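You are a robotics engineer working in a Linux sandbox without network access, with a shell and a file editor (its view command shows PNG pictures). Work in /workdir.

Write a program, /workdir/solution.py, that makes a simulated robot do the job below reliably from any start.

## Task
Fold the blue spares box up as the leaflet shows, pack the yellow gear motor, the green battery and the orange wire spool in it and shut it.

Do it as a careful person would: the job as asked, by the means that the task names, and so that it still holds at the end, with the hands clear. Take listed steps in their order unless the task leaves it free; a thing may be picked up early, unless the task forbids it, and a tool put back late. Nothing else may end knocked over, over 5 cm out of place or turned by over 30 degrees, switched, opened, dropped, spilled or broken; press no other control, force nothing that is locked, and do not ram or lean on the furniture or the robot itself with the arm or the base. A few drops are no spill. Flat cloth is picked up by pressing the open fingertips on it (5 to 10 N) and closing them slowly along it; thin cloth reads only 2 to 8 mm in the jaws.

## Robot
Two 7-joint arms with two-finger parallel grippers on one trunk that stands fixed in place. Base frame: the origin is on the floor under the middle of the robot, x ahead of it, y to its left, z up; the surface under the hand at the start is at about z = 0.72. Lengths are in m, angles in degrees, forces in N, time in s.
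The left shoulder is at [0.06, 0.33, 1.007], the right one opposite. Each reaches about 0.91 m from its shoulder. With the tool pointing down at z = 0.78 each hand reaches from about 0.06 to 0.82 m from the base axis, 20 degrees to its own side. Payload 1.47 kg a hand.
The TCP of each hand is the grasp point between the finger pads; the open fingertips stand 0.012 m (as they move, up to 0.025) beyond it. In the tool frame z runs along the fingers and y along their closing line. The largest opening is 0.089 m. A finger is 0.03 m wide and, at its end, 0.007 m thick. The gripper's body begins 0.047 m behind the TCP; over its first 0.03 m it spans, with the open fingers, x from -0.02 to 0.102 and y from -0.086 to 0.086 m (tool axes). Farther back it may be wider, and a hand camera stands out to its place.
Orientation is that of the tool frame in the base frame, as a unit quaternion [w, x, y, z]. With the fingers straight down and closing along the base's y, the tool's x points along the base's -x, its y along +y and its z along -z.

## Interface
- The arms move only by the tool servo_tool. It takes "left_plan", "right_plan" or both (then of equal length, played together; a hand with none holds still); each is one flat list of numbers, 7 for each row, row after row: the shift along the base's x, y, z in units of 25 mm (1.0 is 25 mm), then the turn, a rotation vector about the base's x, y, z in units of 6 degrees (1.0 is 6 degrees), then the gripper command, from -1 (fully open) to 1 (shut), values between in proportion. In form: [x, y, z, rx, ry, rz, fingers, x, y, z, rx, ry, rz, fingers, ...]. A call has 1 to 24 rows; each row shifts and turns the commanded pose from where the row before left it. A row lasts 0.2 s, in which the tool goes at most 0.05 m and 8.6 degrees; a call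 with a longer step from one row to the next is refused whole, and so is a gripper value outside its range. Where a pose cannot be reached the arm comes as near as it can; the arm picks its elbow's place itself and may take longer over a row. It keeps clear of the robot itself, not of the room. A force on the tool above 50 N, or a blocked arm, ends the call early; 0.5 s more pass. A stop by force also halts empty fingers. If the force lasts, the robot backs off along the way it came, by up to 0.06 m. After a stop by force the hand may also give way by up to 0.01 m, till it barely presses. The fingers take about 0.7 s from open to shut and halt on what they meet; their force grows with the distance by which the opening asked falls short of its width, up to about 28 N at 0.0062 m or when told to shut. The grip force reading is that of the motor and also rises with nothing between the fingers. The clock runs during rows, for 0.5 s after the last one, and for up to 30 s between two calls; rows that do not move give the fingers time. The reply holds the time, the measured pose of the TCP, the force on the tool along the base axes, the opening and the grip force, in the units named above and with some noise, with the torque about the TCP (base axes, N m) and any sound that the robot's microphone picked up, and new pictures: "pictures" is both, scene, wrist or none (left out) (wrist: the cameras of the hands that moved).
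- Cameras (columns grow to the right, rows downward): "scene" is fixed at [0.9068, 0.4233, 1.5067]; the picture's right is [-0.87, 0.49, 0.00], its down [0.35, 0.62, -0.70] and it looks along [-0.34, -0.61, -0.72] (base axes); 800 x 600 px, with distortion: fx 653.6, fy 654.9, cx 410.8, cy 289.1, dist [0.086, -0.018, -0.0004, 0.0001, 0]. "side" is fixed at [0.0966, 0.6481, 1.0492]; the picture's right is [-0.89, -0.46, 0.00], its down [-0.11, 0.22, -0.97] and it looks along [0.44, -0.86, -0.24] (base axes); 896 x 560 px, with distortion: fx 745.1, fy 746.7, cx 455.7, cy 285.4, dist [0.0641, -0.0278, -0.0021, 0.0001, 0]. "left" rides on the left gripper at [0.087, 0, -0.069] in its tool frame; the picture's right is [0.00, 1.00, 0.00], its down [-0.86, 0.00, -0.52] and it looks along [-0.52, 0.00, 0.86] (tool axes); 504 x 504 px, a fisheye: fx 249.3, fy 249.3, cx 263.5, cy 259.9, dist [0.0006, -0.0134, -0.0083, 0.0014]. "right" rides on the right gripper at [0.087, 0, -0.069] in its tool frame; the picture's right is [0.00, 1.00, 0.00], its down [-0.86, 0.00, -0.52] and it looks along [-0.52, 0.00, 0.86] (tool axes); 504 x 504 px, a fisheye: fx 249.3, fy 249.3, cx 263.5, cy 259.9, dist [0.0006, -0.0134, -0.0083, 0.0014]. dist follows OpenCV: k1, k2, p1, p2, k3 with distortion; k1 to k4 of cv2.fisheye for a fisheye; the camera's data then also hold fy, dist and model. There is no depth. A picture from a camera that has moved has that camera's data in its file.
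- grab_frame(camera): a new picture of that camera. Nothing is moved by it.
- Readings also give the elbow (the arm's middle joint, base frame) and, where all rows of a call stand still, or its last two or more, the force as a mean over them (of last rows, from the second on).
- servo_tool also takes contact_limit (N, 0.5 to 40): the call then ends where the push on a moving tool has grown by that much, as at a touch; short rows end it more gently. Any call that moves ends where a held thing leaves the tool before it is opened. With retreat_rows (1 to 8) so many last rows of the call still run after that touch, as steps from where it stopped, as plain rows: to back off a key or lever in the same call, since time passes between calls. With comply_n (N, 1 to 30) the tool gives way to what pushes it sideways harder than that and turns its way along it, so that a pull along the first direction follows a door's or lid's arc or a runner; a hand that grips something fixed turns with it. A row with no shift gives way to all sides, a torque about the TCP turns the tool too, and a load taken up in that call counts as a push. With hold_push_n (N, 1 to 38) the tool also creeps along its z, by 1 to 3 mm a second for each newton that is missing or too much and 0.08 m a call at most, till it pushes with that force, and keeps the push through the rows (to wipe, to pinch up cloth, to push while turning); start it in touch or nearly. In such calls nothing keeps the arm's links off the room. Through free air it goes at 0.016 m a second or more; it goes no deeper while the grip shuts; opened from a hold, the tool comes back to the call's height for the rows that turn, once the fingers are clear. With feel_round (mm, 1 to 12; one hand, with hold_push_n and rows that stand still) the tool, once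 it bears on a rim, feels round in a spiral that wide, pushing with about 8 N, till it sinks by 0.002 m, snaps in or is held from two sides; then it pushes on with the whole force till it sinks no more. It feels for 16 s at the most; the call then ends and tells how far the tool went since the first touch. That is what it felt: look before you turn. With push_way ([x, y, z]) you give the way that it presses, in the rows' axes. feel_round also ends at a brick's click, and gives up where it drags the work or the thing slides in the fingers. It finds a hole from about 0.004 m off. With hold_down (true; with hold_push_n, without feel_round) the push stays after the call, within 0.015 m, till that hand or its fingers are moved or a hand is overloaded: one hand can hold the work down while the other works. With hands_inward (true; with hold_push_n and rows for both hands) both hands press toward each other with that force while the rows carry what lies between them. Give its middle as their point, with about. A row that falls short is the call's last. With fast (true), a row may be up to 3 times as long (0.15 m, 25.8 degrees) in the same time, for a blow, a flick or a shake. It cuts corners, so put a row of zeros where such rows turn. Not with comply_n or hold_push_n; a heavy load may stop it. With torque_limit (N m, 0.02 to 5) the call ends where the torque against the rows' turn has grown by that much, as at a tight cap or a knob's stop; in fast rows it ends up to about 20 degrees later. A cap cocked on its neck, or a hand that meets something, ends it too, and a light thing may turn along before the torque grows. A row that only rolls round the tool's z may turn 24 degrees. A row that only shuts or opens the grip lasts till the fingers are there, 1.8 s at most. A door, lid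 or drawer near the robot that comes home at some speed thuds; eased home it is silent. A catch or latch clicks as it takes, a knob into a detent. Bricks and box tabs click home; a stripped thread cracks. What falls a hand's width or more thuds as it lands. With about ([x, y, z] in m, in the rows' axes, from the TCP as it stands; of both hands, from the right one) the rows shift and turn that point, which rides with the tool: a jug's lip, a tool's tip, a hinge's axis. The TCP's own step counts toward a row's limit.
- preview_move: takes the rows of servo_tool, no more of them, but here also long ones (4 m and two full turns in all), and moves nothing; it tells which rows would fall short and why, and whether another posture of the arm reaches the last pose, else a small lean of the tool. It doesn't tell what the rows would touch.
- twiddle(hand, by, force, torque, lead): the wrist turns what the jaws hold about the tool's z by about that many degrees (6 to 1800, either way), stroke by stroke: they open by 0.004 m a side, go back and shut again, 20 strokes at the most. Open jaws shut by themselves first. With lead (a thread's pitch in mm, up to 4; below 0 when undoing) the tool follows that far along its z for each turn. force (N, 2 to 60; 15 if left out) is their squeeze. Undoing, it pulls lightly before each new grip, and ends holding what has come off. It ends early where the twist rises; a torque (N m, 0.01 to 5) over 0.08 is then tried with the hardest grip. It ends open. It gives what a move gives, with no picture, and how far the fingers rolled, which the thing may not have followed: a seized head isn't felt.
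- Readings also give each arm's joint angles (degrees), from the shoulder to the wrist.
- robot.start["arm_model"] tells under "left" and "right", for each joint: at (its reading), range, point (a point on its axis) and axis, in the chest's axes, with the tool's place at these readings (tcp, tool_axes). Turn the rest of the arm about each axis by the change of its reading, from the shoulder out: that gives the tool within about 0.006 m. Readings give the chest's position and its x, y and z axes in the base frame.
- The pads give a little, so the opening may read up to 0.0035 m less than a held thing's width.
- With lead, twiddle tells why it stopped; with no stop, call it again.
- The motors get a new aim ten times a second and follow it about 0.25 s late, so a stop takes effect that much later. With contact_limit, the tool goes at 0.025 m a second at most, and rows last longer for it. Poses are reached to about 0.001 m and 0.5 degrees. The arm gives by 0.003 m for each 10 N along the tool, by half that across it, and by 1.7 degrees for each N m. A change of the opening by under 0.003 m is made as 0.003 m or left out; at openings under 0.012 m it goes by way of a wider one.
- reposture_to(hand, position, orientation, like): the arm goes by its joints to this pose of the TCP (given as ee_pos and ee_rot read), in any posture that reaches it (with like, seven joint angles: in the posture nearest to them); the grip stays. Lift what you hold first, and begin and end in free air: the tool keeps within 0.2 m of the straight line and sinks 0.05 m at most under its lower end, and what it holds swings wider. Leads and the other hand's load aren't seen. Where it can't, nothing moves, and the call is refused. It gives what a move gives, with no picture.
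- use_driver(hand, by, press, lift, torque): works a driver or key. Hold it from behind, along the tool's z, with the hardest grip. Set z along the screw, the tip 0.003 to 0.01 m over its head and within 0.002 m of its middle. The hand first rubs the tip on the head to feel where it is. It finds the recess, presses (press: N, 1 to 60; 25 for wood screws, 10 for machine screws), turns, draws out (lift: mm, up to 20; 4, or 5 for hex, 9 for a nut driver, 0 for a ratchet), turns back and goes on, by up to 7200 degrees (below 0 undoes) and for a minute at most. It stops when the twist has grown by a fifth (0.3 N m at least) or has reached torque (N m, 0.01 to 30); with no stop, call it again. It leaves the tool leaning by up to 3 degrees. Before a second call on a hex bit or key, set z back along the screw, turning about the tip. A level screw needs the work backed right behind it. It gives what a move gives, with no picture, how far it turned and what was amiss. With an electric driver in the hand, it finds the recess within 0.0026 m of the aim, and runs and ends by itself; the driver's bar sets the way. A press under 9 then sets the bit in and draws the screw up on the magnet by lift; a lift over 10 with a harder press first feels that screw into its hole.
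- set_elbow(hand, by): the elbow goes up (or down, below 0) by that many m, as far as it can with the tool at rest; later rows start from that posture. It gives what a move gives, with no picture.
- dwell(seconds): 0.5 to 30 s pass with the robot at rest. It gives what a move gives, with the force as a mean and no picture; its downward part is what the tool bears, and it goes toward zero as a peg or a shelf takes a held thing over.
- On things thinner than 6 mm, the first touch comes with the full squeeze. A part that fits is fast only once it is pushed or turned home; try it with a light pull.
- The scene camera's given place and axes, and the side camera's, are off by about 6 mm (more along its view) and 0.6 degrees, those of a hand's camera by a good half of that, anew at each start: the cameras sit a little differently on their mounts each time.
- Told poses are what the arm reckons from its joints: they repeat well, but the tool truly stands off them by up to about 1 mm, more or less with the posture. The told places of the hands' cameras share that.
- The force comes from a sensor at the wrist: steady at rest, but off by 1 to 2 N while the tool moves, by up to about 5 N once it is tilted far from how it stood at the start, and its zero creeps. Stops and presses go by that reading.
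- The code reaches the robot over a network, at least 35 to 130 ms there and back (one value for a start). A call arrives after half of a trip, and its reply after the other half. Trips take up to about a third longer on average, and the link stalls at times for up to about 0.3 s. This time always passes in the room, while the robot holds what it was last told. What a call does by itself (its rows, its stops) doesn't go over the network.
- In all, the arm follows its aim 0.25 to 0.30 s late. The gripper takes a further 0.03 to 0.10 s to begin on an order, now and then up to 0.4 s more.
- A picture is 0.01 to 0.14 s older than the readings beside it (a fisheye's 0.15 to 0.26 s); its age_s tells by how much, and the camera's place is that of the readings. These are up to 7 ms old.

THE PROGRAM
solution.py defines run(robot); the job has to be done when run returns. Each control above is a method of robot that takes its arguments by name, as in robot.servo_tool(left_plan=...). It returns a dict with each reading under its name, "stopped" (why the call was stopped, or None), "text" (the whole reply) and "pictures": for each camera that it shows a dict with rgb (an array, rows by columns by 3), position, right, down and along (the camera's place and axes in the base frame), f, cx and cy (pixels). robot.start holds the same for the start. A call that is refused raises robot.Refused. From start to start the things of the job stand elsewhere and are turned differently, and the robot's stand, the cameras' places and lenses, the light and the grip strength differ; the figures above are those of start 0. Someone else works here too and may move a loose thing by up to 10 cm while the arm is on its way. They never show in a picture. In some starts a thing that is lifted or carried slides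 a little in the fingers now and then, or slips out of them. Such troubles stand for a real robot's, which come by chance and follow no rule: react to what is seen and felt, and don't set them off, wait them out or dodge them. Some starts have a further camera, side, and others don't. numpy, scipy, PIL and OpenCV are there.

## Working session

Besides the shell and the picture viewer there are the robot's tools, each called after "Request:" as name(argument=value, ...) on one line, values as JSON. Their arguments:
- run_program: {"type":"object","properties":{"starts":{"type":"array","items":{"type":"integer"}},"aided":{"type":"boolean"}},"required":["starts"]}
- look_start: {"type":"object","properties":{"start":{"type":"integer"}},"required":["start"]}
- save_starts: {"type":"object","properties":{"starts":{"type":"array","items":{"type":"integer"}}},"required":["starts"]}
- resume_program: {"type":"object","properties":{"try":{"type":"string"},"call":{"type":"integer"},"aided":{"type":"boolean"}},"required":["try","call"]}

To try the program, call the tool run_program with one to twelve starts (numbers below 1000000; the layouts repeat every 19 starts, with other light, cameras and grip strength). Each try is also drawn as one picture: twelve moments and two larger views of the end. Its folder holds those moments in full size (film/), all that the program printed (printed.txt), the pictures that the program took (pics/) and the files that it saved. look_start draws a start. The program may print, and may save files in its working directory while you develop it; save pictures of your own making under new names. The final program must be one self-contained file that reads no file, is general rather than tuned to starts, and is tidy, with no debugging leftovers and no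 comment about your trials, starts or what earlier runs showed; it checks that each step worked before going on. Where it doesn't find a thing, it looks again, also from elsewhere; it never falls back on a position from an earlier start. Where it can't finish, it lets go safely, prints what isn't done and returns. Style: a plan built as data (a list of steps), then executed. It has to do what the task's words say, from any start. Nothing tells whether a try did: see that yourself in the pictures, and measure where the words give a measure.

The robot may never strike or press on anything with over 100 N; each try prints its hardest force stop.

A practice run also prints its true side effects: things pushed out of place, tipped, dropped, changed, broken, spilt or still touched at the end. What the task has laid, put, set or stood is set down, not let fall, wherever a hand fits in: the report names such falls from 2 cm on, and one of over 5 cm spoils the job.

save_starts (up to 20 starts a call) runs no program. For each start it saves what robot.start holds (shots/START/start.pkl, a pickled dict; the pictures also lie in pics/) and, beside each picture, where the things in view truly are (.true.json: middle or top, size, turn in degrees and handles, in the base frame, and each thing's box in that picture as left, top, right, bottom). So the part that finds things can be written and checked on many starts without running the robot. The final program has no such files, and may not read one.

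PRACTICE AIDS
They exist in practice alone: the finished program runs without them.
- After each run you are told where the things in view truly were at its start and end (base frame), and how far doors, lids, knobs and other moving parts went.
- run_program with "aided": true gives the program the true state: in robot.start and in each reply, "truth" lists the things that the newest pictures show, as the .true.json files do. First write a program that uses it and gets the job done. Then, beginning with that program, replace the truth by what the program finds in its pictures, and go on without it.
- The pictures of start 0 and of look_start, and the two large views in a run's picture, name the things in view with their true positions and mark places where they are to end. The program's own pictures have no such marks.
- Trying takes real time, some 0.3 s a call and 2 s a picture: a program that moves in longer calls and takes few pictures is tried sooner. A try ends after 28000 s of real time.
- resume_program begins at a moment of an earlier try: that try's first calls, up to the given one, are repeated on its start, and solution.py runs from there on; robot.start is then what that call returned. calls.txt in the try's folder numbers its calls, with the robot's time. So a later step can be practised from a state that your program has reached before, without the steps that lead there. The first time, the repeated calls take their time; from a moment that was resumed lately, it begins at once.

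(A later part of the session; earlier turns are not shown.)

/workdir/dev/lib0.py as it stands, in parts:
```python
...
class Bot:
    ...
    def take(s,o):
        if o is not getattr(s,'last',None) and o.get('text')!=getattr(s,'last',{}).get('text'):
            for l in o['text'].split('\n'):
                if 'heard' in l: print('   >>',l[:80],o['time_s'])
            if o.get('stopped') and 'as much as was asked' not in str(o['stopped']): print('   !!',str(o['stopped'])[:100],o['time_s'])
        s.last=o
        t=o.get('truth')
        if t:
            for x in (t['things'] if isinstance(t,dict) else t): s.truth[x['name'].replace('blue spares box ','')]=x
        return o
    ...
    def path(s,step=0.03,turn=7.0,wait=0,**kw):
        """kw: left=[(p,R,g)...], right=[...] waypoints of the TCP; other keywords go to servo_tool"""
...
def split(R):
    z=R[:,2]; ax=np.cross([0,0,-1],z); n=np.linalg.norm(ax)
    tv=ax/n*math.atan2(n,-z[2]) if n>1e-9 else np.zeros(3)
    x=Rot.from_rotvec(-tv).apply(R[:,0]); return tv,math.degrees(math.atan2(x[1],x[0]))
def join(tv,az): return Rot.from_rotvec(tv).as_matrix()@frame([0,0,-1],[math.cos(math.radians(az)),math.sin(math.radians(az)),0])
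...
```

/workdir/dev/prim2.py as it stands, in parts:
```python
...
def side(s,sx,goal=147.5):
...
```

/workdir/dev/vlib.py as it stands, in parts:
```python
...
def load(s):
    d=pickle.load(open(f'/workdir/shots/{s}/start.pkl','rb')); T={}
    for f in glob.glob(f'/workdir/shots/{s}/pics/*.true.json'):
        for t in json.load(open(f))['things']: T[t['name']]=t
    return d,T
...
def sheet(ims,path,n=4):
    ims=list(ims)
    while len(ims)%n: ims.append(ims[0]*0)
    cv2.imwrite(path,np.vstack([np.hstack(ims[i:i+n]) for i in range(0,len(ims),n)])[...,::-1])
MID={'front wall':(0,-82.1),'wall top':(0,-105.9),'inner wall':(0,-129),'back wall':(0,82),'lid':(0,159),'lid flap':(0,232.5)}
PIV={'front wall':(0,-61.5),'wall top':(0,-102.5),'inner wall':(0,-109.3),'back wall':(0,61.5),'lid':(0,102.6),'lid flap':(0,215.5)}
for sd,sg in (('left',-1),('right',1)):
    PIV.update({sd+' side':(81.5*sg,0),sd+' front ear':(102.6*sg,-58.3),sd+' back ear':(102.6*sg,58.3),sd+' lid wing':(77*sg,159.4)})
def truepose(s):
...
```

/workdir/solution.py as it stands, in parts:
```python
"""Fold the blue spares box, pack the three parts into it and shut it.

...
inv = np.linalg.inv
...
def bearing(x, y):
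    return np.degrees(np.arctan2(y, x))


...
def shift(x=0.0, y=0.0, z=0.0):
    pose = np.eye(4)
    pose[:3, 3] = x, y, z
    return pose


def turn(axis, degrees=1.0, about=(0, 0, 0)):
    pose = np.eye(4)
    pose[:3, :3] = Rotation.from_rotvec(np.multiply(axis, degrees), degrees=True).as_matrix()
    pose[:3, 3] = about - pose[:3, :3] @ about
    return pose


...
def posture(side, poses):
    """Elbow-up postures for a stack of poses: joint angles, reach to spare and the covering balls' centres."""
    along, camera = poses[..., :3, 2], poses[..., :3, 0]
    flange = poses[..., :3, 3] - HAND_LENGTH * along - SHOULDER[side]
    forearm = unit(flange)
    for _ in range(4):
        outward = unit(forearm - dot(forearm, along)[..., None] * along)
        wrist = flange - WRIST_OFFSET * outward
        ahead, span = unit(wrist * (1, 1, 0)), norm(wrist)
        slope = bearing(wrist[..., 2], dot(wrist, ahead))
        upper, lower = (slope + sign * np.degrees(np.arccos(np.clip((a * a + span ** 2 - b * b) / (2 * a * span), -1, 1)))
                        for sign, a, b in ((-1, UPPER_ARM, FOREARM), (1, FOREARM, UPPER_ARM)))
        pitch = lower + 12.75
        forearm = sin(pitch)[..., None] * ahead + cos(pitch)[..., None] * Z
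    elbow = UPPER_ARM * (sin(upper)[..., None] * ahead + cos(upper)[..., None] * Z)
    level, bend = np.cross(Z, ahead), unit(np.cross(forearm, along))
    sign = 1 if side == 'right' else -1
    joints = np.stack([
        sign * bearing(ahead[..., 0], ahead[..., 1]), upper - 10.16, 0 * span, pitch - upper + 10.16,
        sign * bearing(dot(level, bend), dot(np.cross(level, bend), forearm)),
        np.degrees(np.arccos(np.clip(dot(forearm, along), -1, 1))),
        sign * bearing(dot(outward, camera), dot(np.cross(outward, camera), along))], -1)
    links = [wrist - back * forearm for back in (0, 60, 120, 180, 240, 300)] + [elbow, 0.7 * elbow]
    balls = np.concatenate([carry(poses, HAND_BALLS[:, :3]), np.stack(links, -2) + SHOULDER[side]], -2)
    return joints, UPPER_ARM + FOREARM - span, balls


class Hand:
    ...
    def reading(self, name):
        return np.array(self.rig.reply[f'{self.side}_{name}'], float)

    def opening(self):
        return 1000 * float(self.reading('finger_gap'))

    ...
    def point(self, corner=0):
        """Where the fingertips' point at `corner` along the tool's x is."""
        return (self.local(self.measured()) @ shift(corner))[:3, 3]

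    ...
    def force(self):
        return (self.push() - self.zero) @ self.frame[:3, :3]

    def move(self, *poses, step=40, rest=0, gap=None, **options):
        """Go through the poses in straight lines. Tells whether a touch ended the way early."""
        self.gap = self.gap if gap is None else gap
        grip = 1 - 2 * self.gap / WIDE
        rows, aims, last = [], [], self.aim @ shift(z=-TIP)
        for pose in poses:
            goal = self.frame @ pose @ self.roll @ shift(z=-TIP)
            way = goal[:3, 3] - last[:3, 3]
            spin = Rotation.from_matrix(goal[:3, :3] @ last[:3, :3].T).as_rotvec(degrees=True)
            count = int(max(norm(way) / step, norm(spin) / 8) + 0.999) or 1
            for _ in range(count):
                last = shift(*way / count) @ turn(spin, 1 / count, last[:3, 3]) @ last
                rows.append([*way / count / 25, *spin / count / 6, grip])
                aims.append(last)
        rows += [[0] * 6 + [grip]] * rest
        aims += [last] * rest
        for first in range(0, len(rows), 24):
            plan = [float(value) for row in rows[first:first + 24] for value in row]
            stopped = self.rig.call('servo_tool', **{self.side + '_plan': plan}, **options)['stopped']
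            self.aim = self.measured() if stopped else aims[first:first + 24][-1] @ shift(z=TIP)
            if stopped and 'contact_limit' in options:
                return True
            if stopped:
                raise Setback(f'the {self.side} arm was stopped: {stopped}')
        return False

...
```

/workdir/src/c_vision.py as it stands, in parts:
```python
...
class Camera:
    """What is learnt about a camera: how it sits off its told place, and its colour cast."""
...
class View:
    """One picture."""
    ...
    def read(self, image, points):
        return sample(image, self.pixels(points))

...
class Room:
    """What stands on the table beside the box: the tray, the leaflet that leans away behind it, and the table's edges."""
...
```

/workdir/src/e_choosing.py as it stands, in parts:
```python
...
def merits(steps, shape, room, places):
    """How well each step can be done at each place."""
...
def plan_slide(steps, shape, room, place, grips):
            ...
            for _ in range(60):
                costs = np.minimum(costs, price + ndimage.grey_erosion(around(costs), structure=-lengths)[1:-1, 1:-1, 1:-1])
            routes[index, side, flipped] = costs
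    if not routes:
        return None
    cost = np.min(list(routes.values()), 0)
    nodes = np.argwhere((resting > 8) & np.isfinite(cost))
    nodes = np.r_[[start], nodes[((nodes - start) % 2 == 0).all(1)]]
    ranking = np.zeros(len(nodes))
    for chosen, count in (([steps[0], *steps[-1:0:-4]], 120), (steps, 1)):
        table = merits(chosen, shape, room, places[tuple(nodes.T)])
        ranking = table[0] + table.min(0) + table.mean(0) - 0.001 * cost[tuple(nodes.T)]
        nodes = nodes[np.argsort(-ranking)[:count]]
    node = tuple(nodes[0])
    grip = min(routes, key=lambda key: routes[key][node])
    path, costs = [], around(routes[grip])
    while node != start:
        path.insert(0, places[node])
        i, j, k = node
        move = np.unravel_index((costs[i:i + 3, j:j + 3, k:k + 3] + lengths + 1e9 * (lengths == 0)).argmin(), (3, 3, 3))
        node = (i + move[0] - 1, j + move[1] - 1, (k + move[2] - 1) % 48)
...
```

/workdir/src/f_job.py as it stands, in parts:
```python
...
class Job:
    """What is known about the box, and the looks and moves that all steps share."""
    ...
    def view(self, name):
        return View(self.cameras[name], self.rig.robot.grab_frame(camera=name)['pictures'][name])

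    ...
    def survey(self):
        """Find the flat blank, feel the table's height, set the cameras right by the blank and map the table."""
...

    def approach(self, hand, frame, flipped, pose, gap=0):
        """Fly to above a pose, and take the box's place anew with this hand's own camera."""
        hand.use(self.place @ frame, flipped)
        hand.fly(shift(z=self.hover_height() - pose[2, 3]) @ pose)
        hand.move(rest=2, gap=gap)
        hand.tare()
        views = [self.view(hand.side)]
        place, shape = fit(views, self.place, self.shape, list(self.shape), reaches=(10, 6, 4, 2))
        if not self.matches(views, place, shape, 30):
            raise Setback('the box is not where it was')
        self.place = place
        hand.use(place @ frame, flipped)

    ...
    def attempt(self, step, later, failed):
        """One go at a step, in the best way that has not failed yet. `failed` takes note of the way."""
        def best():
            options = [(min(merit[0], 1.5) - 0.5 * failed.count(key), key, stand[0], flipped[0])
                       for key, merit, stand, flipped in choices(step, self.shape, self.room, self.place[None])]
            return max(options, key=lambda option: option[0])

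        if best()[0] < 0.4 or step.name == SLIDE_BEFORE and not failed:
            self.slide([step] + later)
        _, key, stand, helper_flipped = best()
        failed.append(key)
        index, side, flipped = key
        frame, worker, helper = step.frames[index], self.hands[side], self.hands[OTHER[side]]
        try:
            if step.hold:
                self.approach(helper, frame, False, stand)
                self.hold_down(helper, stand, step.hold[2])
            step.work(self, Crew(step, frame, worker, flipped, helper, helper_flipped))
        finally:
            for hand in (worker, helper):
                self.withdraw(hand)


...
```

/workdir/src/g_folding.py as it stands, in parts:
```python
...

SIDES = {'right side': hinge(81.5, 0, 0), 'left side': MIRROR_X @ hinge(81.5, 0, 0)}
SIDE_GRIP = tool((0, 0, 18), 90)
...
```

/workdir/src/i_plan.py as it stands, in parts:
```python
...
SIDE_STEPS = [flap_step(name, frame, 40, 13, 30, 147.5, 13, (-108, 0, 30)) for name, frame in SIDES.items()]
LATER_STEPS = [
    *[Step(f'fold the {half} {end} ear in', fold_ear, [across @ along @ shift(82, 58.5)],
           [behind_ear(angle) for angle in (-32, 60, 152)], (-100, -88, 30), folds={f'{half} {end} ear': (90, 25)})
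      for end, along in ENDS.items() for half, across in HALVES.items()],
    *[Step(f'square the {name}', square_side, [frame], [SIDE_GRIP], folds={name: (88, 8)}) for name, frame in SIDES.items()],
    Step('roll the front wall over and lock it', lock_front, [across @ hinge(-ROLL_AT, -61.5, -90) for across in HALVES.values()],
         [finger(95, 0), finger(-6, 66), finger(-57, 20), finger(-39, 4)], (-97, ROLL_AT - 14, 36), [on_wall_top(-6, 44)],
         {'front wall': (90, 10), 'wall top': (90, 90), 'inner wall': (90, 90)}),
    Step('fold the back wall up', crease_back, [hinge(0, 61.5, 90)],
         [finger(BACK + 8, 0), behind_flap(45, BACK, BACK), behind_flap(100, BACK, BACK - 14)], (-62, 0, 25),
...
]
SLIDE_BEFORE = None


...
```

```bash
cd /workdir && head -12 runs/045_start2/calls.txt | cut -c1-200; ls runs/045_start2/pics | head; python3 - <<'E'
p='/workdir/src/f_job.py'; s=open(p).read()
s=s.replace("if best()[0] < 0.4 or step.name == SLIDE_BEFORE and not failed:","if best()[0] < 0.6:")
open(p,'w').write(s)
p='/workdir/src/e_choosing.py'; s=open(p).read()
s=s.replace("""    ranking = np.zeros(len(nodes))
""","").replace("""        ranking = table[0] + table.min(0) + table.mean(0) - 0.001 * cost[tuple(nodes.T)]
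""","""        effort = cost[tuple(nodes.T)]
        ranking = 1.5 * table[0] + table.min(0) + table.mean(0) - 0.001 * effort - 0.2 * (effort > 0)
""")
open(p,'w').write(s)
p='/workdir/src/i_plan.py'; s=open(p).read()
s=s.replace("SLIDE_BEFORE = None\n","")
s+='''

def find_blank(job):
    for tries_left in (2, 1, 0):
        try:
            return job.survey()
        except Setback as setback:
            print(f'find the blank: {setback}')
            if not tries_left:
                raise


def run(robot):
    job = Job(robot)
    plan = SIDE_STEPS + LATER_STEPS
    try:
        find_blank(job)
        plan[:2] = sorted(SIDE_STEPS, key=lambda step: -merits([step], {}, job.room, job.place[None]).item())
        while plan:
            perform(job, plan[0], plan[1:])
            plan.pop(0)
    except Setback as setback:
        print(f'Stopped because {setback}. Not done:', '; '.join(step.name for step in plan))
'''
open(p,'w').write(s)
E
cat > dev/debug.py <<'E'

# ======== development harness (not part of the final program)
import pickle, time, os, traceback, zlib
np.set_printoptions(suppress=True,linewidth=220,precision=1)
class D: truth={}; fresh=set(); calls=0; t=0; job=None; log=[]; nlook=0; pics=[]
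def note(*a): D.log.append('%4d %5.0f '%(D.calls,D.t)+' '.join(str(x) for x in a)); open('log.txt','a').write(D.log[-1]+'\n')
def short(n): return ''.join(w[0] for w in n.split()).upper() if ' ' in n else n
def absorb(o):
    t=o.get('truth')
    if t:
        t=t['things'] if isinstance(t,dict) else t
        for x in t:
            n=x['name'].replace('blue spares box ','').replace('lid wing','wing').replace('lid flap','tuck'); D.truth[n]=x; D.fresh.add(n)
    if o.get('time_s') is not None: D.t=o['time_s']
class Spy:
    def __init__(s,r): s.r=r; s.start=r.start; s.Refused=r.Refused; absorb(r.start)
    def __getattr__(s,n):
        def f(**k):
            D.calls+=1
            try: o=getattr(s.r,n)(**k)
            except s.r.Refused as e: note('REFUSED',n,str(e)[:200]); raise
            if n!='grab_frame': D.fresh=set()
            else: D.pics.append((D.calls,k['camera']))
            absorb(o)
            for l in o['text'].split('\n'):
                if 'heard' in l or 'short' in l: note('   >>',l[:160])
            if o.get('stopped') and 'as much as was asked' not in str(o['stopped']): note('   !!',str(o['stopped'])[:140])
            if n=='servo_tool' and TRACE and D.job:
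                for h in D.job.hands.values():
                    if h.side+'_plan' in k:
                        old=D.job.rig.reply; D.job.rig.reply=o
                        open('trace.txt','a').write('%d %.1f %s %d c-%s c+%s F%s g%.1f %s\n'%(D.calls,D.t,h.side[0],len(k[h.side+'_plan'])//7,h.point(-15),h.point(15),h.force(),h.opening(),'STOP' if o['stopped'] else '')); D.job.rig.reply=old
            return o
        return f
def truth_place():
    T=D.truth
    if 'blue spares box' not in D.fresh: return None
    A=[(0,0)]; B=[T['blue spares box']['centre'][:2]]
    for k,v in {'front wall':(0,-61.5),'back wall':(0,61.5),'left side':(-81.5,0),'right side':(81.5,0)}.items():
        if k in D.fresh: A.append(v); B.append(T[k]['pivot'][:2])
    A=np.array(A,float); B=np.array(B)*1000; a=A-A.mean(0); b=B-B.mean(0)
    yaw=bearing((a*b).sum(),(a[:,0]*b[:,1]-a[:,1]*b[:,0]).sum()) if len(A)>2 else T['blue spares box']['yaw']; R=turn(Z,yaw)
    return shift(*(B.mean(0)-R[:2,:2]@A.mean(0)),720.0)@R
def xyyaw(p): return np.array([*p[:3,3],bearing(p[0,0],p[1,0])])
def err(job):
    p=truth_place(); return '' if p is None else 'err%s'%xyyaw(inv(p)@job.place)
def angles(job):
    return ' '.join('%s %.0f'%(short(n),a)+('/%.0f%s'%(D.truth[n]['now'],'' if n in D.fresh else '?') if n in D.truth else '') for n,a in job.shape.items())
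def wrapm(cls,name,after,before=None):
    f=getattr(cls,name)
    def g(s,*a,**k):
        if before: before(s,*a,**k)
        r=f(s,*a,**k); after(s,r,*a,**k); return r
    setattr(cls,name,g)
def keep(kind,job,before):
    open('looks.pkl','ab').write(pickle.dumps(dict(kind=kind,call=D.calls,pics=D.pics[-3:],before=before,place=job.place,shape=job.shape,truth={n:D.truth[n] for n in D.fresh},tplace=truth_place())))
def pre(s,*a,**k): D.before=(s.place,dict(s.shape),a if a and isinstance(a[0],list) else ())
wrapm(Job,'look',lambda s,r,*a:(note('  look',xyyaw(s.place),err(s),D.agree,angles(s)),keep('look',s,D.before)),pre)
wrapm(Job,'approach',lambda s,r,h,*a,**k:(note('  over',h.side,xyyaw(inv(D.before[0])@s.place)[[0,1,3]],err(s),D.agree,np.int32(h.reading('joint angles'))),keep('over',s,D.before)),pre)
wrapm(Job,'survey',lambda s,r:note('survey',xyyaw(s.place),err(s),D.agree,'edge',s.room.edge))
_agreement=agreement
def agreement(*a): D.agree=_agreement(*a).astype(int); return D.agree
_plan_slide=plan_slide
def plan_slide(steps,shape,room,place,grips):
    t=time.time(); p=_plan_slide(steps,shape,room,place,grips)
    note('  slide',p and (p[:3],len(p[3]),xyyaw(p[3][-1]),merits(steps,shape,room,p[3][-1][None])[:,0]),'%.1fs'%(time.time()-t)); return p
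_Crew=Crew
def Crew(step,frame,worker,flipped,helper,hf):
    note('  crew',worker.side,'flip' if flipped else '','mirror' if np.linalg.det(frame)<0 else '','merit',merits([step],D.job.shape,D.job.room,D.job.place[None])[0],'hold F',helper.force() if step.hold else '')
    return _Crew(step,frame,worker,flipped,helper,hf)
class Halt(Exception): pass
_perform=perform
def perform(job,step,later):
    state={k:v for k,v in vars(job).items() if k not in('rig','hands')}
    if not os.path.exists('room.pkl'): open('room.pkl','wb').write(zlib.compress(pickle.dumps({k:(np.float16(v) if k=='to_tall' else v) for k,v in vars(job.room).items()}),1))
    state['room']=None; state['cameras']={k:vars(c) for k,c in job.cameras.items()}; state['plan']=[s.name for s in [step]+later]; state['parts']=job.room.parts
    pickle.dump(state,open('state_%d.pkl'%D.calls,'wb'))
    note('STEP',step.name)
    if step.name==STOP or D.count==MAXSTEPS: raise Halt
    D.count+=1
    _perform(job,step,later)
_print=print
def print(*a): note('PRINT',*a); _print(*a)
_run=run; _init=Job.__init__
def init(s,r): _init(s,r); D.job=s
Job.__init__=init
def run(robot):
    D.count=0; t=time.time(); spy=Spy(robot)
    try:
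        if RESUME:
            d,n=RESUME; D.calls=n; job=Job(spy); st=pickle.load(open(f'/workdir/runs/{d}/state_{n}.pkl','rb'))
            for k,c in st.pop('cameras').items(): vars(job.cameras[k]).update(c)
            names=st.pop('plan'); parts=st.pop('parts'); vars(job).update(st); job.room=Room.__new__(Room)
            vars(job.room).update(pickle.loads(zlib.decompress(open(f'/workdir/runs/{d}/room.pkl','rb').read()))); job.room.to_tall=np.float32(job.room.to_tall); job.room.parts=parts
            for h in job.hands.values(): h.gap=0
            every=SIDE_STEPS+LATER_STEPS; plan=[s for s in every if s.name in names] if len(names)<len(every)-1 else [s for n in names for s in every if s.name==n]
            plan+=[s for s in every[max(i for i,s in enumerate(every) if s.name in names)+1:]]
            try:
                while plan: perform(job,plan[0],plan[1:]); plan.pop(0)
            except Setback as e: print('Stopped',e)
        else: _run(spy)
    except Halt: pass
    except Exception: note(traceback.format_exc()); _print(traceback.format_exc()[-600:])
    note('END real %.0f'%(time.time()-t))
E
cat > build.sh <<'E'
#!/bin/bash
# ./build.sh            -> final program;  ./build.sh dev "STOP=...;..." -> with harness
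cd /workdir; cat src/*.py > solution.py
if [ "$1" = dev ]; then echo -e "\nSTOP=None; MAXSTEPS=99; RESUME=None; TRACE=True\n$2" >> solution.py; cat dev/debug.py >> solution.py; fi
python3 -c "import ast;ast.parse(open('/workdir/solution.py').read())" && wc -l solution.py
E
chmod +x build.sh; ./build.sh dev "MAXSTEPS=2"
```

```text
1 1.5 s servo_tool
2 3.0 s servo_tool
3 5.3 s reposture_to
4 7.8 s reposture_to
5 7.9 s grab_frame
6 8.0 s grab_frame
7 10.1 s reposture_to
8 10.2 s grab_frame
9 13.6 s reposture_to
10 13.7 s grab_frame
11 17.0 s reposture_to
12 17.1 s grab_frame
000_left.json
000_left.png
000_right.json
000_right.png
000_scene.json
000_scene.png
000_side.json
000_side.png
006_scene.json
006_scene.png
1244 solution.py
```

Request:
run_program(starts=[5,8], aided=true)

```text
start 5: the program ran to its end; ended at 155 s after 108 calls; force stops 1, the hardest at 50 N; side effects: none; picture: runs/048_start5/film.png
truly, at the start (base frame, m): blue spares box middle [0.508, 0.16, 0.721], turned -107.0 degrees; yellow gear motor middle [0.516, -0.081, 0.735], turned -12.0 degrees; blue spares box inside top [0.51, 0.16, 0.723], turned -107.0 degrees; green battery middle [0.6, -0.1, 0.733], turned -102.0 degrees; orange wire spool middle [0.685, -0.118, 0.738], turned -102.0 degrees; blue spares box left front ear middle [0.457, 0.282, 0.721], turned to -0.0 degrees (shut 90.0, open 0.0); picking tray middle [0.602, -0.101, 0.724], turned -102.0 degrees; blue spares box front wall middle [0.429, 0.184, 0.721], turned to -0.0 degrees (shut 90.0, open 0.0); blue spares box wall top middle [0.406, 0.191, 0.721], turned to -0.0 degrees (shut 90.0, open 0.0); blue spares box inner wall middle [0.384, 0.198, 0.721], turned to 0.0 degrees (shut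 90.0, open 0.0); blue spares box left side middle [0.538, 0.258, 0.721], turned to 0.0 degrees (shut 90.0, open 0.0); blue spares box left back ear middle [0.616, 0.234, 0.721], turned to 0.0 degrees (shut 90.0, open 0.0); blue spares box right front ear middle [0.398, 0.087, 0.721], turned to -0.0 degrees (shut 90.0, open 0.0); blue spares box back wall middle [0.587, 0.136, 0.721], turned to -0.0 degrees (shut 90.0, open 0.0); blue spares box right side middle [0.478, 0.062, 0.721], turned to 0.0 degrees (shut 90.0, open 0.0); blue spares box right back ear middle [0.557, 0.039, 0.721], turned to 0.0 degrees (shut 90.0, open 0.0)
truly, at the end (base frame, m): blue spares box middle [0.51, 0.16, 0.721], turned -107.0 degrees; yellow gear motor middle [0.516, -0.081, 0.735], turned -12.0 degrees; blue spares box inside top [0.511, 0.159, 0.723], turned -107.0 degrees; green battery middle [0.6, -0.1, 0.733], turned -102.0 degrees; orange wire spool middle [0.685, -0.118, 0.738], turned -102.0 degrees; blue spares box left front ear middle [0.456, 0.269, 0.742], turned to -13.8 degrees (shut 90.0, open 0.0); picking tray middle [0.602, -0.101, 0.724], turned -102.0 degrees; blue spares box left side middle [0.534, 0.239, 0.742], turned to 87.0 degrees (shut 90.0, open 0.0); blue spares box right side middle [0.48, 0.062, 0.722], turned to 0.1 degrees (shut 90.0, open 0.0); blue spares box right back ear middle [0.558, 0.039, 0.722], turned to 0.2 degrees (shut 90.0, open 0.0); blue spares box inner wall middle [0.386, 0.197, 0.722], turned to -0.0 degrees (shut 90.0, open 0.0); blue spares box wall top middle [0.408, 0.19, 0.722], turned to -0.0 degrees (shut 90.0, open 0.0); blue spares box front wall middle [0.431, 0.184, 0.722], turned to 0.0 degrees (shut 90.0,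 open 0.0); blue spares box right front ear middle [0.4, 0.086, 0.722], turned to 0.0 degrees (shut 90.0, open 0.0); blue spares box left back ear middle [0.613, 0.221, 0.742], turned to -13.8 degrees (shut 90.0, open 0.0); blue spares box right lid wing middle [0.638, 0.025, 0.722], turned to -0.0 degrees (shut 90.0, open 0.0)
truly, parts that move: blue spares box left front ear turns from 90 (shut) to 0 (open) degrees: -0 at the start, -29.7 to -0 on the way, -13.8 at the end; blue spares box front wall turns from 90 (shut) to 0 (open) degrees: -0 at the start, -0 to -0 on the way, 0 at the end; blue spares box wall top turns from 90 (shut) to 0 (open) degrees: -0 at the start, -0 to -0 on the way, -0 at the end; blue spares box inner wall turns from 90 (shut) to 0 (open) degrees: 0 at the start, 0 to 0 on the way, -0 at the end; blue spares box left side turns from 90 (shut) to 0 (open) degrees: 0 at the start, 0 to 146.9 on the way, 87 at the end; blue spares box left back ear turns from 90 (shut) to 0 (open) degrees: 0 at the start, -29.6 to 0.1 on the way, -13.8 at the end; blue spares box right front ear turns from 90 (shut) to 0 (open) degrees: -0 at the start, -0 to -0 on the way, 0 at the end; blue spares box back wall turns from 90 (shut) to 0 (open) degrees: -0 at the start, -0 to 0.2 on the way, 0 at the end
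fold the right side: the right arm was stopped: stopped (right hand): the arm was blocked; the commanded pose is now the measured one
fold the right side: the right arm was stopped: stopped (right hand): the arm was blocked; the commanded pose is now the measured one
fold the right side: the right arm was stopped: stopped (right hand): the force on the tool passed its limit at 50 N (the readings are from after the stop); the commanded pose is now the measured one
fold the right side: the right arm was stopped: stopped (right hand): the arm was blocked; the commanded pose is now the measured one
Stopped because the right arm was stopped: stopped (right hand): the arm was blocked; the commanded pose is now the measured one. Not done: fold the right side; fold the right front ear in; fold the left front ear in; fold the right back ear in; fold the left back ear in; square the right side; square the left side; roll the front wall over and lock it; fold the back wall up; lay the lid back; fold the right wing; fold the left wing; fold the tuck; stand the back wall up

start 8: the program ran to its end; ended at 224 s after 141 calls; force stops 0; side effects: none; picture: runs/048_start8/film.png
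truly, at the start (base frame, m): blue spares box middle [0.363, 0.038, 0.721], turned -92.0 degrees; yellow gear motor middle [0.534, -0.153, 0.735], turned -176.0 degrees; blue spares box inside top [0.364, 0.038, 0.723], turned -92.0 degrees; green battery middle [0.448, -0.156, 0.733], turned 94.0 degrees; orange wire spool middle [0.361, -0.162, 0.738], turned 94.0 degrees; blue spares box left back ear middle [0.448, 0.137, 0.721], turned to 0.0 degrees (shut 90.0, open 0.0); blue spares box back wall middle [0.445, 0.035, 0.721], turned to -0.0 degrees (shut 90.0, open 0.0); blue spares box left lid wing middle [0.528, 0.124, 0.721], turned to 0.0 degrees (shut 90.0, open 0.0); blue spares box lid middle [0.522, 0.032, 0.721], turned to -0.0 degrees (shut 90.0, open 0.0); blue spares box left side middle [0.367, 0.14, 0.721], turned to 0.0 degrees (shut 90.0, open 0.0); blue spares box lid flap middle [0.594, 0.029, 0.721], turned to 0.0 degrees (shut 90.0, open 0.0); blue spares box right back ear middle [0.441, -0.067, 0.721], turned to 0.0 degrees (shut 90.0, open 0.0); blue spares box right lid wing middle [0.521, -0.06, 0.721], turned to 0.0 degrees (shut 90.0, open 0.0); blue spares box left front ear middle [0.283, 0.143, 0.721], turned to -0.0 degrees (shut 90.0, open 0.0); blue spares box front wall middle [0.281, 0.041, 0.721], turned to -0.0 degrees (shut 90.0, open 0.0); blue spares box right side middle [0.359, -0.064, 0.721], turned to 0.0 degrees (shut 90.0, open 0.0)
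truly, at the end (base frame, m): blue spares box middle [0.403, 0.118, 0.721], turned -2.0 degrees; yellow gear motor middle [0.534, -0.153, 0.735], turned -176.0 degrees; blue spares box inside top [0.403, 0.12, 0.723], turned -2.0 degrees; green battery middle [0.448, -0.156, 0.733], turned 94.0 degrees; orange wire spool middle [0.361, -0.162, 0.738], turned 94.0 degrees; picking tray middle [0.446, -0.157, 0.724], turned 94.0 degrees; blue spares box lid flap middle [0.41, 0.35, 0.722], turned to -0.0 degrees (shut 90.0, open 0.0); blue spares box inner wall middle [0.398, -0.011, 0.722], turned to 0.0 degrees (shut 90.0, open 0.0); blue spares box wall top middle [0.399, 0.012, 0.722], turned to 0.0 degrees (shut 90.0, open 0.0); blue spares box left front ear middle [0.309, 0.039, 0.742], turned to -21.2 degrees (shut 90.0, open 0.0); blue spares box right front ear middle [0.491, 0.033, 0.742], turned to -20.0 degrees (shut 90.0, open 0.0); blue spares box front wall middle [0.4, 0.036, 0.722], turned to 0.1 degrees (shut 90.0, open 0.0); blue spares box lid middle [0.408, 0.278, 0.722], turned to -0.0 degrees (shut 90.0, open 0.0); blue spares box left lid wing middle [0.316, 0.283, 0.722], turned to -0.0 degrees (shut 90.0, open 0.0); blue spares box right lid wing middle [0.5, 0.277, 0.722], turned to 0.3 degrees (shut 90.0, open 0.0); blue spares box left side middle [0.321, 0.121, 0.742], turned to 88.5 degrees (shut 90.0, open 0.0)
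truly, parts that move: blue spares box left back ear turns from 90 (shut) to 0 (open) degrees: 0 at the start, -44.3 to 0.1 on the way, -21.2 at the end; blue spares box back wall turns from 90 (shut) to 0 (open) degrees: -0 at the start, -0 to 0.2 on the way, 0 at the end; blue spares box left lid wing turns from 90 (shut) to 0 (open) degrees: 0 at the start, 0 to 0 on the way, -0 at the end; blue spares box lid turns from 90 (shut) to 0 (open) degrees: -0 at the start, -0.1 to 0.1 on the way, -0 at the end; blue spares box left side turns from 90 (shut) to 0 (open) degrees: 0 at the start, 0 to 150.4 on the way, 88.5 at the end; blue spares box lid flap turns from 90 (shut) to 0 (open) degrees: 0 at the start, 0 to 0 on the way, -0 at the end; blue spares box right back ear turns from 90 (shut) to 0 (open) degrees: 0 at the start, -44.3 to 0.2 on the way, -20 at the end; blue spares box right lid wing turns from 90 (shut) to 0 (open) degrees: 0 at the start, 0 to 0.3 on the way, 0.3 at the end
```

```bash
cd /workdir; cut -c1-230 runs/048_start5/log.txt; cut -c1-230 runs/048_start8/log.txt; sed -n 12,50p runs/048_start5/trace.txt | cut -c1-120
```

```text
  41    54 survey [ 508.3  159.7  720.6 -107. ] err[ 0.4 -0.3  0.6 -0.2] [2562    0] edge 345.0
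  41    54 STEP fold the left side
  44    61   over right [-0.  -0.1 -0.1] err[ 0.4 -0.5  0.6 -0.2] [168   5] [ 35  36   1  89  35  54 -12]
  51    73   crew left  mirror merit [1.] hold F [ 1.  -0.1 27.9]
  54    77   over left [-1.5  1.  -0.2] err[-0.1 -0.3  0.6 -0.6] [225   0] [  4  12   0 121  -1  45  78]
  84   128   look [ 509.7  159.9  720.6 -107. ] err[ 0.1 -0.   0.6 -0.2] [663  20] LS 88/87
  84   128 STEP fold the right side
  84   128   slide ((0, 'left', 0), 18, array([549.7, 159.9, 720.6,  28. ]), array([0.8, 1. , 1. , 0.9, 0.9, 1. , 1. , 0.4, 0.5, 0.8, 0.7, 0.4, 0.5, 1. ])) 2.3s
  85   132    !! stopped (right hand): the arm was blocked; the commanded pose is now the measured one
  90   134   look [ 509.8  160.2  720.6 -107.1] err[-0.1  0.   0.6 -0.2] [681  20] RS 1/0 LS 89/87
  90   134 PRINT fold the right side: the right arm was stopped: stopped (right hand): the arm was blocked; the commanded pose is now the measured one
  90   134   slide ((0, 'left', 0), 18, array([549.8, 160.2, 720.6,  27.9]), array([0.8, 1. , 1. , 0.9, 0.9, 1. , 1. , 0.4, 0.6, 0.8, 0.7, 0.4, 0.5, 1. ])) 2.3s
  91   138    !! stopped (right hand): the arm was blocked; the commanded pose is now the measured one
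  96   141   look [ 509.9  160.2  720.6 -107.1] err[-0.2  0.2  0.6 -0.2] [670  20] RS 1/0 LS 88/87
  96   141 PRINT fold the right side: the right arm was stopped: stopped (right hand): the arm was blocked; the commanded pose is now the measured one
  96   141   slide ((0, 'left', 0), 18, array([549.9, 160.2, 720.6,  27.9]), array([0.8, 1. , 1. , 0.9, 0.9, 1. , 1. , 0.4, 0.6, 0.8, 0.7, 0.4, 0.5, 1. ])) 2.4s
  97   145    !! stopped (right hand): the force on the tool passed its limit at 50 N (the readings are from after the stop); the commanded pose is now the m
 102   147   look [ 509.9  160.2  720.6 -107. ] err[-0.2  0.1  0.6 -0.2] [669  19] RS 1/0 LS 88/87
 102   147 PRINT fold the right side: the right arm was stopped: stopped (right hand): the force on the tool passed its limit at 50 N (the readings are from after the stop); the commanded pose is now the measured one
 102   147   slide ((0, 'left', 0), 18, array([549.9, 160.2, 720.6,  28. ]), array([0.8, 1. , 1. , 0.9, 0.9, 1. , 1. , 0.4, 0.6, 0.8, 0.7, 0.4, 0.5, 1. ])) 2.3s
 103   152    !! stopped (right hand): the arm was blocked; the commanded pose is now the measured one
 108   154   look [ 509.9  160.1  720.6 -107. ] err[-0.1  0.1  0.6 -0.2] [665  19] RS 1/0 LS 88/87
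 108   154 PRINT fold the right side: the right arm was stopped: stopped (right hand): the arm was blocked; the commanded pose is now the measured one
 108   154 PRINT Stopped because the right arm was stopped: stopped (right hand): the arm was blocked; the commanded pose is now the measured one. Not done: fold the right side; fold the right front ear in; fold the left front ear
 108   154 END real 253
  41    53 survey [361.4  38.2 720.1 -92.1] err[-0.3 -1.7  0.1 -0. ] [2328   14] edge 195.0
  41    53 STEP fold the left side
  41    53   slide None 0.6s
  44    61   over right [-0.2 -0.1  0.1] err[-0.5 -1.7  0.1  0. ] [205   4] [ 37  24   0 104  19  75 121]
  51    72   crew left  mirror merit [0.5] hold F [-0.5 -0.8 29.7]
  54    77   over left [ 0.8 -0.8 -0.1] err[ 0.3 -2.7  0.1 -0.1] [198  21] [ 25 -14   1 152  -1  42 115]
  82   126   look [361.9  36.5 720.1 -91.9] err[-0.1 -1.1  0.1  0.3] [531  40] LS 91/89
  82   126 STEP fold the right side
  82   126   slide ((0, 'right', 0), 12, array([401.9, 116.5, 720.1,  -1.9]), array([0.9, 1. , 0.7, 0.9, 1. , 1. , 1. , 0.7, 0.4, 0.5, 0.7, 1. , 0.4, 1. ])) 4.0s
  86   136   over right [-0.1 -0.1  0.1] err[-0.2 -1.2  0.1  0.4] [145   6] [ 54  20   1 109   0  49  58]
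  97   152   look [404.  114.9 720.1  -1.6] err[ 1.  -1.7  0.1  0.2] [595  49] LS 92/89
 100   156   over right [ 1.3  0.1 -0.3] err[ 2.3 -1.6  0.1 -0.1] [201  32] [ 59  17   2 119 -47  38 -80]
 107   167   crew left   merit [0.9] hold F [-0.2 -0.9 29.6]
 110   171   over left [-1.1  0.5 -0. ] err[ 0.5 -2.5  0.1  0.1] [208  16] [ 24  19   0 112   0  47  23]
 141   223   look [403.1 116.2 720.1  -1.6] err[ 0.3 -2.1  0.1  0.2] [614  99] LS 92/88 RS 92/89?
 141   223 STEP fold the right front ear in
 141   223 END real 346
36 48.0 r 1 c-[405.4 130.  934.5] c+[426.9 150.9 934.5] F[0.1 0.1 0.2] g0.0 
39 51.8 r 1 c-[540.9  15.6 934.6] c+[520.   37.2 934.6] F[-0.2 -0.   0.2] g0.0 
43 61.4 r 2 c-[-118.9  -10.2  110.3] c+[-97.8  11.1 110.3] F[-0.1 -0.2  0.5] g0.0 
45 62.8 r 3 c-[-117.4  -12.    56.2] c+[-96.1   9.1  56.2] F[-0.1 -0.1 -0. ] g0.0 
46 65.2 r 9 c-[-118.2  -11.4   11.9] c+[-96.9   9.7  11.9] F[-0.1 -0.  -0. ] g0.0 
47 67.1 r 7 c-[-117.6  -11.1    4. ] c+[-96.3  10.    4. ] F[-0.   0.2  0.5] g0.0 STOP
48 68.5 r 4 c-[-116.9  -10.8    3.1] c+[-95.6  10.3   3.2] F[-2.7 -1.5  8.3] g0.0 
49 70.0 r 4 c-[-116.9  -10.5    2.4] c+[-95.6  10.6   2.6] F[-6.2 -4.  20.8] g0.0 
50 71.4 r 4 c-[-116.9  -10.5    2.2] c+[-95.5  10.6   2.7] F[-3.3 -2.  27.7] g0.0 
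51 72.8 r 4 c-[-116.9  -10.5    2.2] c+[-95.5  10.6   2.9] F[ 1.  -0.1 27.9] g0.0 
53 77.1 l 2 c-[ 47.8   0.1 110.1] c+[ 77.8   0.1 110.9] F[0.3 0.1 0.1] g0.0 
55 78.5 l 3 c-[48.6  0.4 56.5] c+[78.6  0.3 57.3] F[-0.3  0.3  0. ] g0.0 
56 81.1 l 10 c-[48.1 -0.4  5.6] c+[78.1 -0.5  6.4] F[-0.2 -0.1  0. ] g0.0 
57 82.1 l 2 c-[48.  -0.4  5.9] c+[78.  -0.4  6.7] F[-0.2 -0.1  0.1] g0.0 
58 83.7 l 6 c-[48.  0.  0.] c+[78.  -0.   0.8] F[ 0. -0. -0.] g0.0 STOP
59 85.1 l 4 c-[43.8  0.   0.2] c+[73.8  0.2  1.2] F[0.1 0.1 0. ] g0.0 
60 86.6 l 4 c-[40.8  0.1 -0.2] c+[70.8  0.2  0.8] F[ 0.9 -0.1  1.6] g0.0 
61 88.0 l 4 c-[40.1  0.2  0.1] c+[70.1  0.1  1. ] F[4.9 0.3 1.1] g0.0 
62 89.4 l 4 c-[39.8  0.2  0.5] c+[69.8  0.   1.5] F[ 9.5  2.1 -0.1] g0.0 
63 90.6 l 3 c-[39.8  0.2  0.4] c+[69.8 -0.1  1.6] F[11.7  0.9  0.2] g0.0 
64 92.0 l 4 c-[39.4 -0.1  2.8] c+[69.4 -0.4  4. ] F[13.1  1.1 -0.7] g0.0 
65 93.5 l 4 c-[38.8  0.   5.1] c+[68.7 -0.2  6.3] F[12.8  0.7 -1. ] g0.0 
66 94.9 l 4 c-[37.5  0.1 11.1] c+[67.5 -0.2 12.3] F[12.6  1.2 -1.3] g0.0 
67 96.3 l 4 c-[35.2  0.  17.1] c+[65.1 -0.2 18.3] F[13.5  0.4  1.1] g0.0 
68 97.8 l 4 c-[31.8  0.2 23.6] c+[61.8 -0.1 24.8] F[12.4 -0.5  3.1] g0.0 
69 99.2 l 4 c-[27.   0.  29.4] c+[57.  -0.1 30.5] F[10.4 -1.5  4.7] g0.0 
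70 102.8 l 15 c-[-21.7  -0.2  21.4] c+[ 8.3 -0.2 22.3] F[ 5.1 -3.5  8.3] g0.0 
71 104.2 l 4 c-[-23.7  -0.4  19.3] c+[ 6.3 -0.4 20.2] F[ 5.4 -5.6 12.6] g0.0 
72 105.4 l 3 c-[-24.1  -0.1  18.5] c+[ 5.9 -0.1 19.4] F[ 5.4 -5.2 12.5] g0.0 
74 116.2 l 13 c-[11.9 -0.2 29.7] c+[41.8 -0.2 30.6] F[-0.   0.2 -0. ] g0.0 
75 117.8 l 4 c-[536.5 248.9 830.3] c+[545.4 277.5 831.2] F[ 0.1 -0.2 -0.1] g0.0 
76 118.8 r 2 c-[488.8 128.5 723.2] c+[515.2 142.7 723.4] F[-3.8 -5.3 14.5] g0.0 
77 120.5 r 5 c-[487.1 128.1 821.6] c+[513.6 142.2 821.7] F[0.3 0.1 0.1] g0.0 
79 124.8 r 2 c-[486.6 128.  830.5] c+[513.  142.2 830.5] F[ 0.3 -0.1 -0.3] g0.0 
```

```bash
cd /workdir && ls runs/048_start5/film | head -20; python3 - <<'E'
exec(open('/workdir/dev/vlib.py').read())
ims=[cv2.resize(load(s)[0]['pictures'][c]['rgb'],(400,300)) for s in (5,8,2) for c in ('scene','right')]
ims+=[cv2.resize(load(s)[0]['pictures']['side']['rgb'],(400,300)) for s in range(19) if 'side' in load(s)[0]['pictures']][:2]
sheet(ims,'/workdir/pics/t.png',4)
for s in range(19):
    d=load(s)[0]; print(s,np.round(d['right_ee_pos'],2),np.round(d['left_ee_pos'],2),np.round(d['pictures']['scene']['position'],2),np.round(d['pictures']['side']['position'],2) if 'side' in d['pictures'] else '')
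E
```

```text
00_0s.png
01_10s.png
02_25s.png
03_36s.png
04_51s.png
05_71s.png
06_84s.png
07_103s.png
08_120s.png
09_128s.png
10_147s.png
11_155s.png
0 [ 0.42 -0.33  1.02] [0.56 0.13 0.96] [0.91 0.42 1.51] [0.1  0.65 1.05]
1 [ 0.42 -0.2   1.03] [0.53 0.09 1.02] [-0.02 -0.44  1.46] [0.12 0.84 1.09]
2 [ 0.44 -0.15  1.  ] [0.46 0.19 0.95] [ 0.86 -0.37  1.48] [-0.07  1.08  1.17]
3 [ 0.49 -0.42  0.97] [0.39 0.04 1.06] [0.35 0.44 1.49] [0.24 0.99 1.22]
4 [ 0.5  -0.4   0.98] [0.54 0.15 0.98] [0.31 0.6  1.43] [ 0.28 -0.42  2.06]
5 [ 0.61 -0.27  0.99] [0.45 0.25 1.03] [0.49 1.02 1.58] [0.07 1.49 1.35]
6 [ 0.41 -0.21  1.06] [0.56 0.24 0.97] [1.02 0.53 1.34] [0.37 1.14 1.17]
7 [ 0.46 -0.29  1.02] [0.44 0.13 1.04] [0.05 0.59 1.33] [-0.43  1.23  1.37]
8 [ 0.4  -0.23  1.06] [0.45 0.09 0.98] [ 0.07 -0.42  1.53] [-0.01  1.06  1.11]
9 [ 0.38 -0.26  1.06] [0.46 0.03 0.97] [0.03 0.54 1.38] [0.15 1.1  1.18]
10 [ 0.43 -0.16  1.  ] [0.48 0.22 0.98] [0.89 0.65 1.43] [-0.08  0.65  1.05]
11 [ 0.45 -0.46  1.01] [0.46 0.02 1.01] [0.85 0.4  1.43] [0.11 0.61 1.09]
12 [ 0.55 -0.32  1.03] [0.48 0.24 0.96] [0.46 0.76 1.34] [-0.36 -0.38  1.16]
13 [ 0.45 -0.09  1.02] [0.49 0.32 0.98] [0.18 0.78 1.42] [-0.24  1.11  1.09]
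14 [ 0.42 -0.2   1.05] [0.42 0.2  1.06] [0.04 0.98 1.47] [-0.61  1.69  1.53]
15 [ 0.55 -0.22  0.96] [0.48 0.24 0.97] [ 0.1  -0.23  1.61] [0.07 0.84 1.03]
16 [ 0.43 -0.17  1.05] [0.47 0.26 1.01] [ 0.66 -0.42  1.55] [-0.08  0.75  1.08]
17 [ 0.4  -0.3   1.06] [0.45 0.11 1.  ] [0.22 0.64 1.31] [0.06 1.47 1.14]
18 [0.39 0.03 1.06] [0.44 0.47 1.04] [0.15 0.9  1.35] [-0.3   1.55  1.49]
```

View /workdir/pics/t.png

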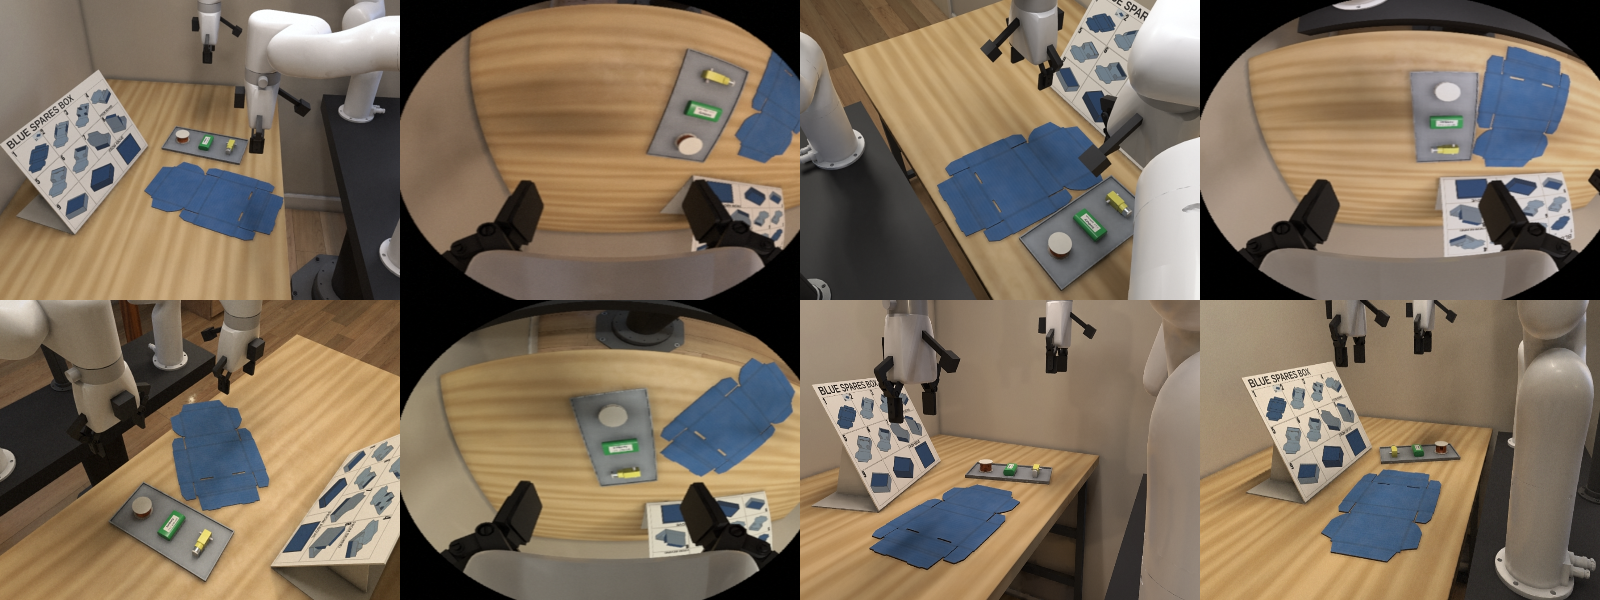

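```bash
cd /workdir && python3 - <<'E'
exec(open('/workdir/dev/vlib.py').read())
ims=[]
xs=np.arange(1250,50,-5.); ys=np.arange(300,-1000,-5.)
g=np.stack(np.broadcast_arrays(xs[:,None],ys,720.),-1)
for s in range(19):
    d=load(s)[0]; v=View(Camera(),d['pictures']['right']); im=v.read(d['pictures']['right']['rgb'],g).copy()
    for y in range(-900,0,100): c=int((300-y)/5); im[:8 if y!=-500 else 25,c]=(255,0,0); im[-8:,c]=(255,0,0); im[118:124,c]=(255,0,0)
    cv2.putText(im,str(s),(5,20),0,0.7,(255,255,255),2); ims.append(im)
sheet(ims,'/workdir/pics/t.png',5)
E
```

```text
(no output)
```

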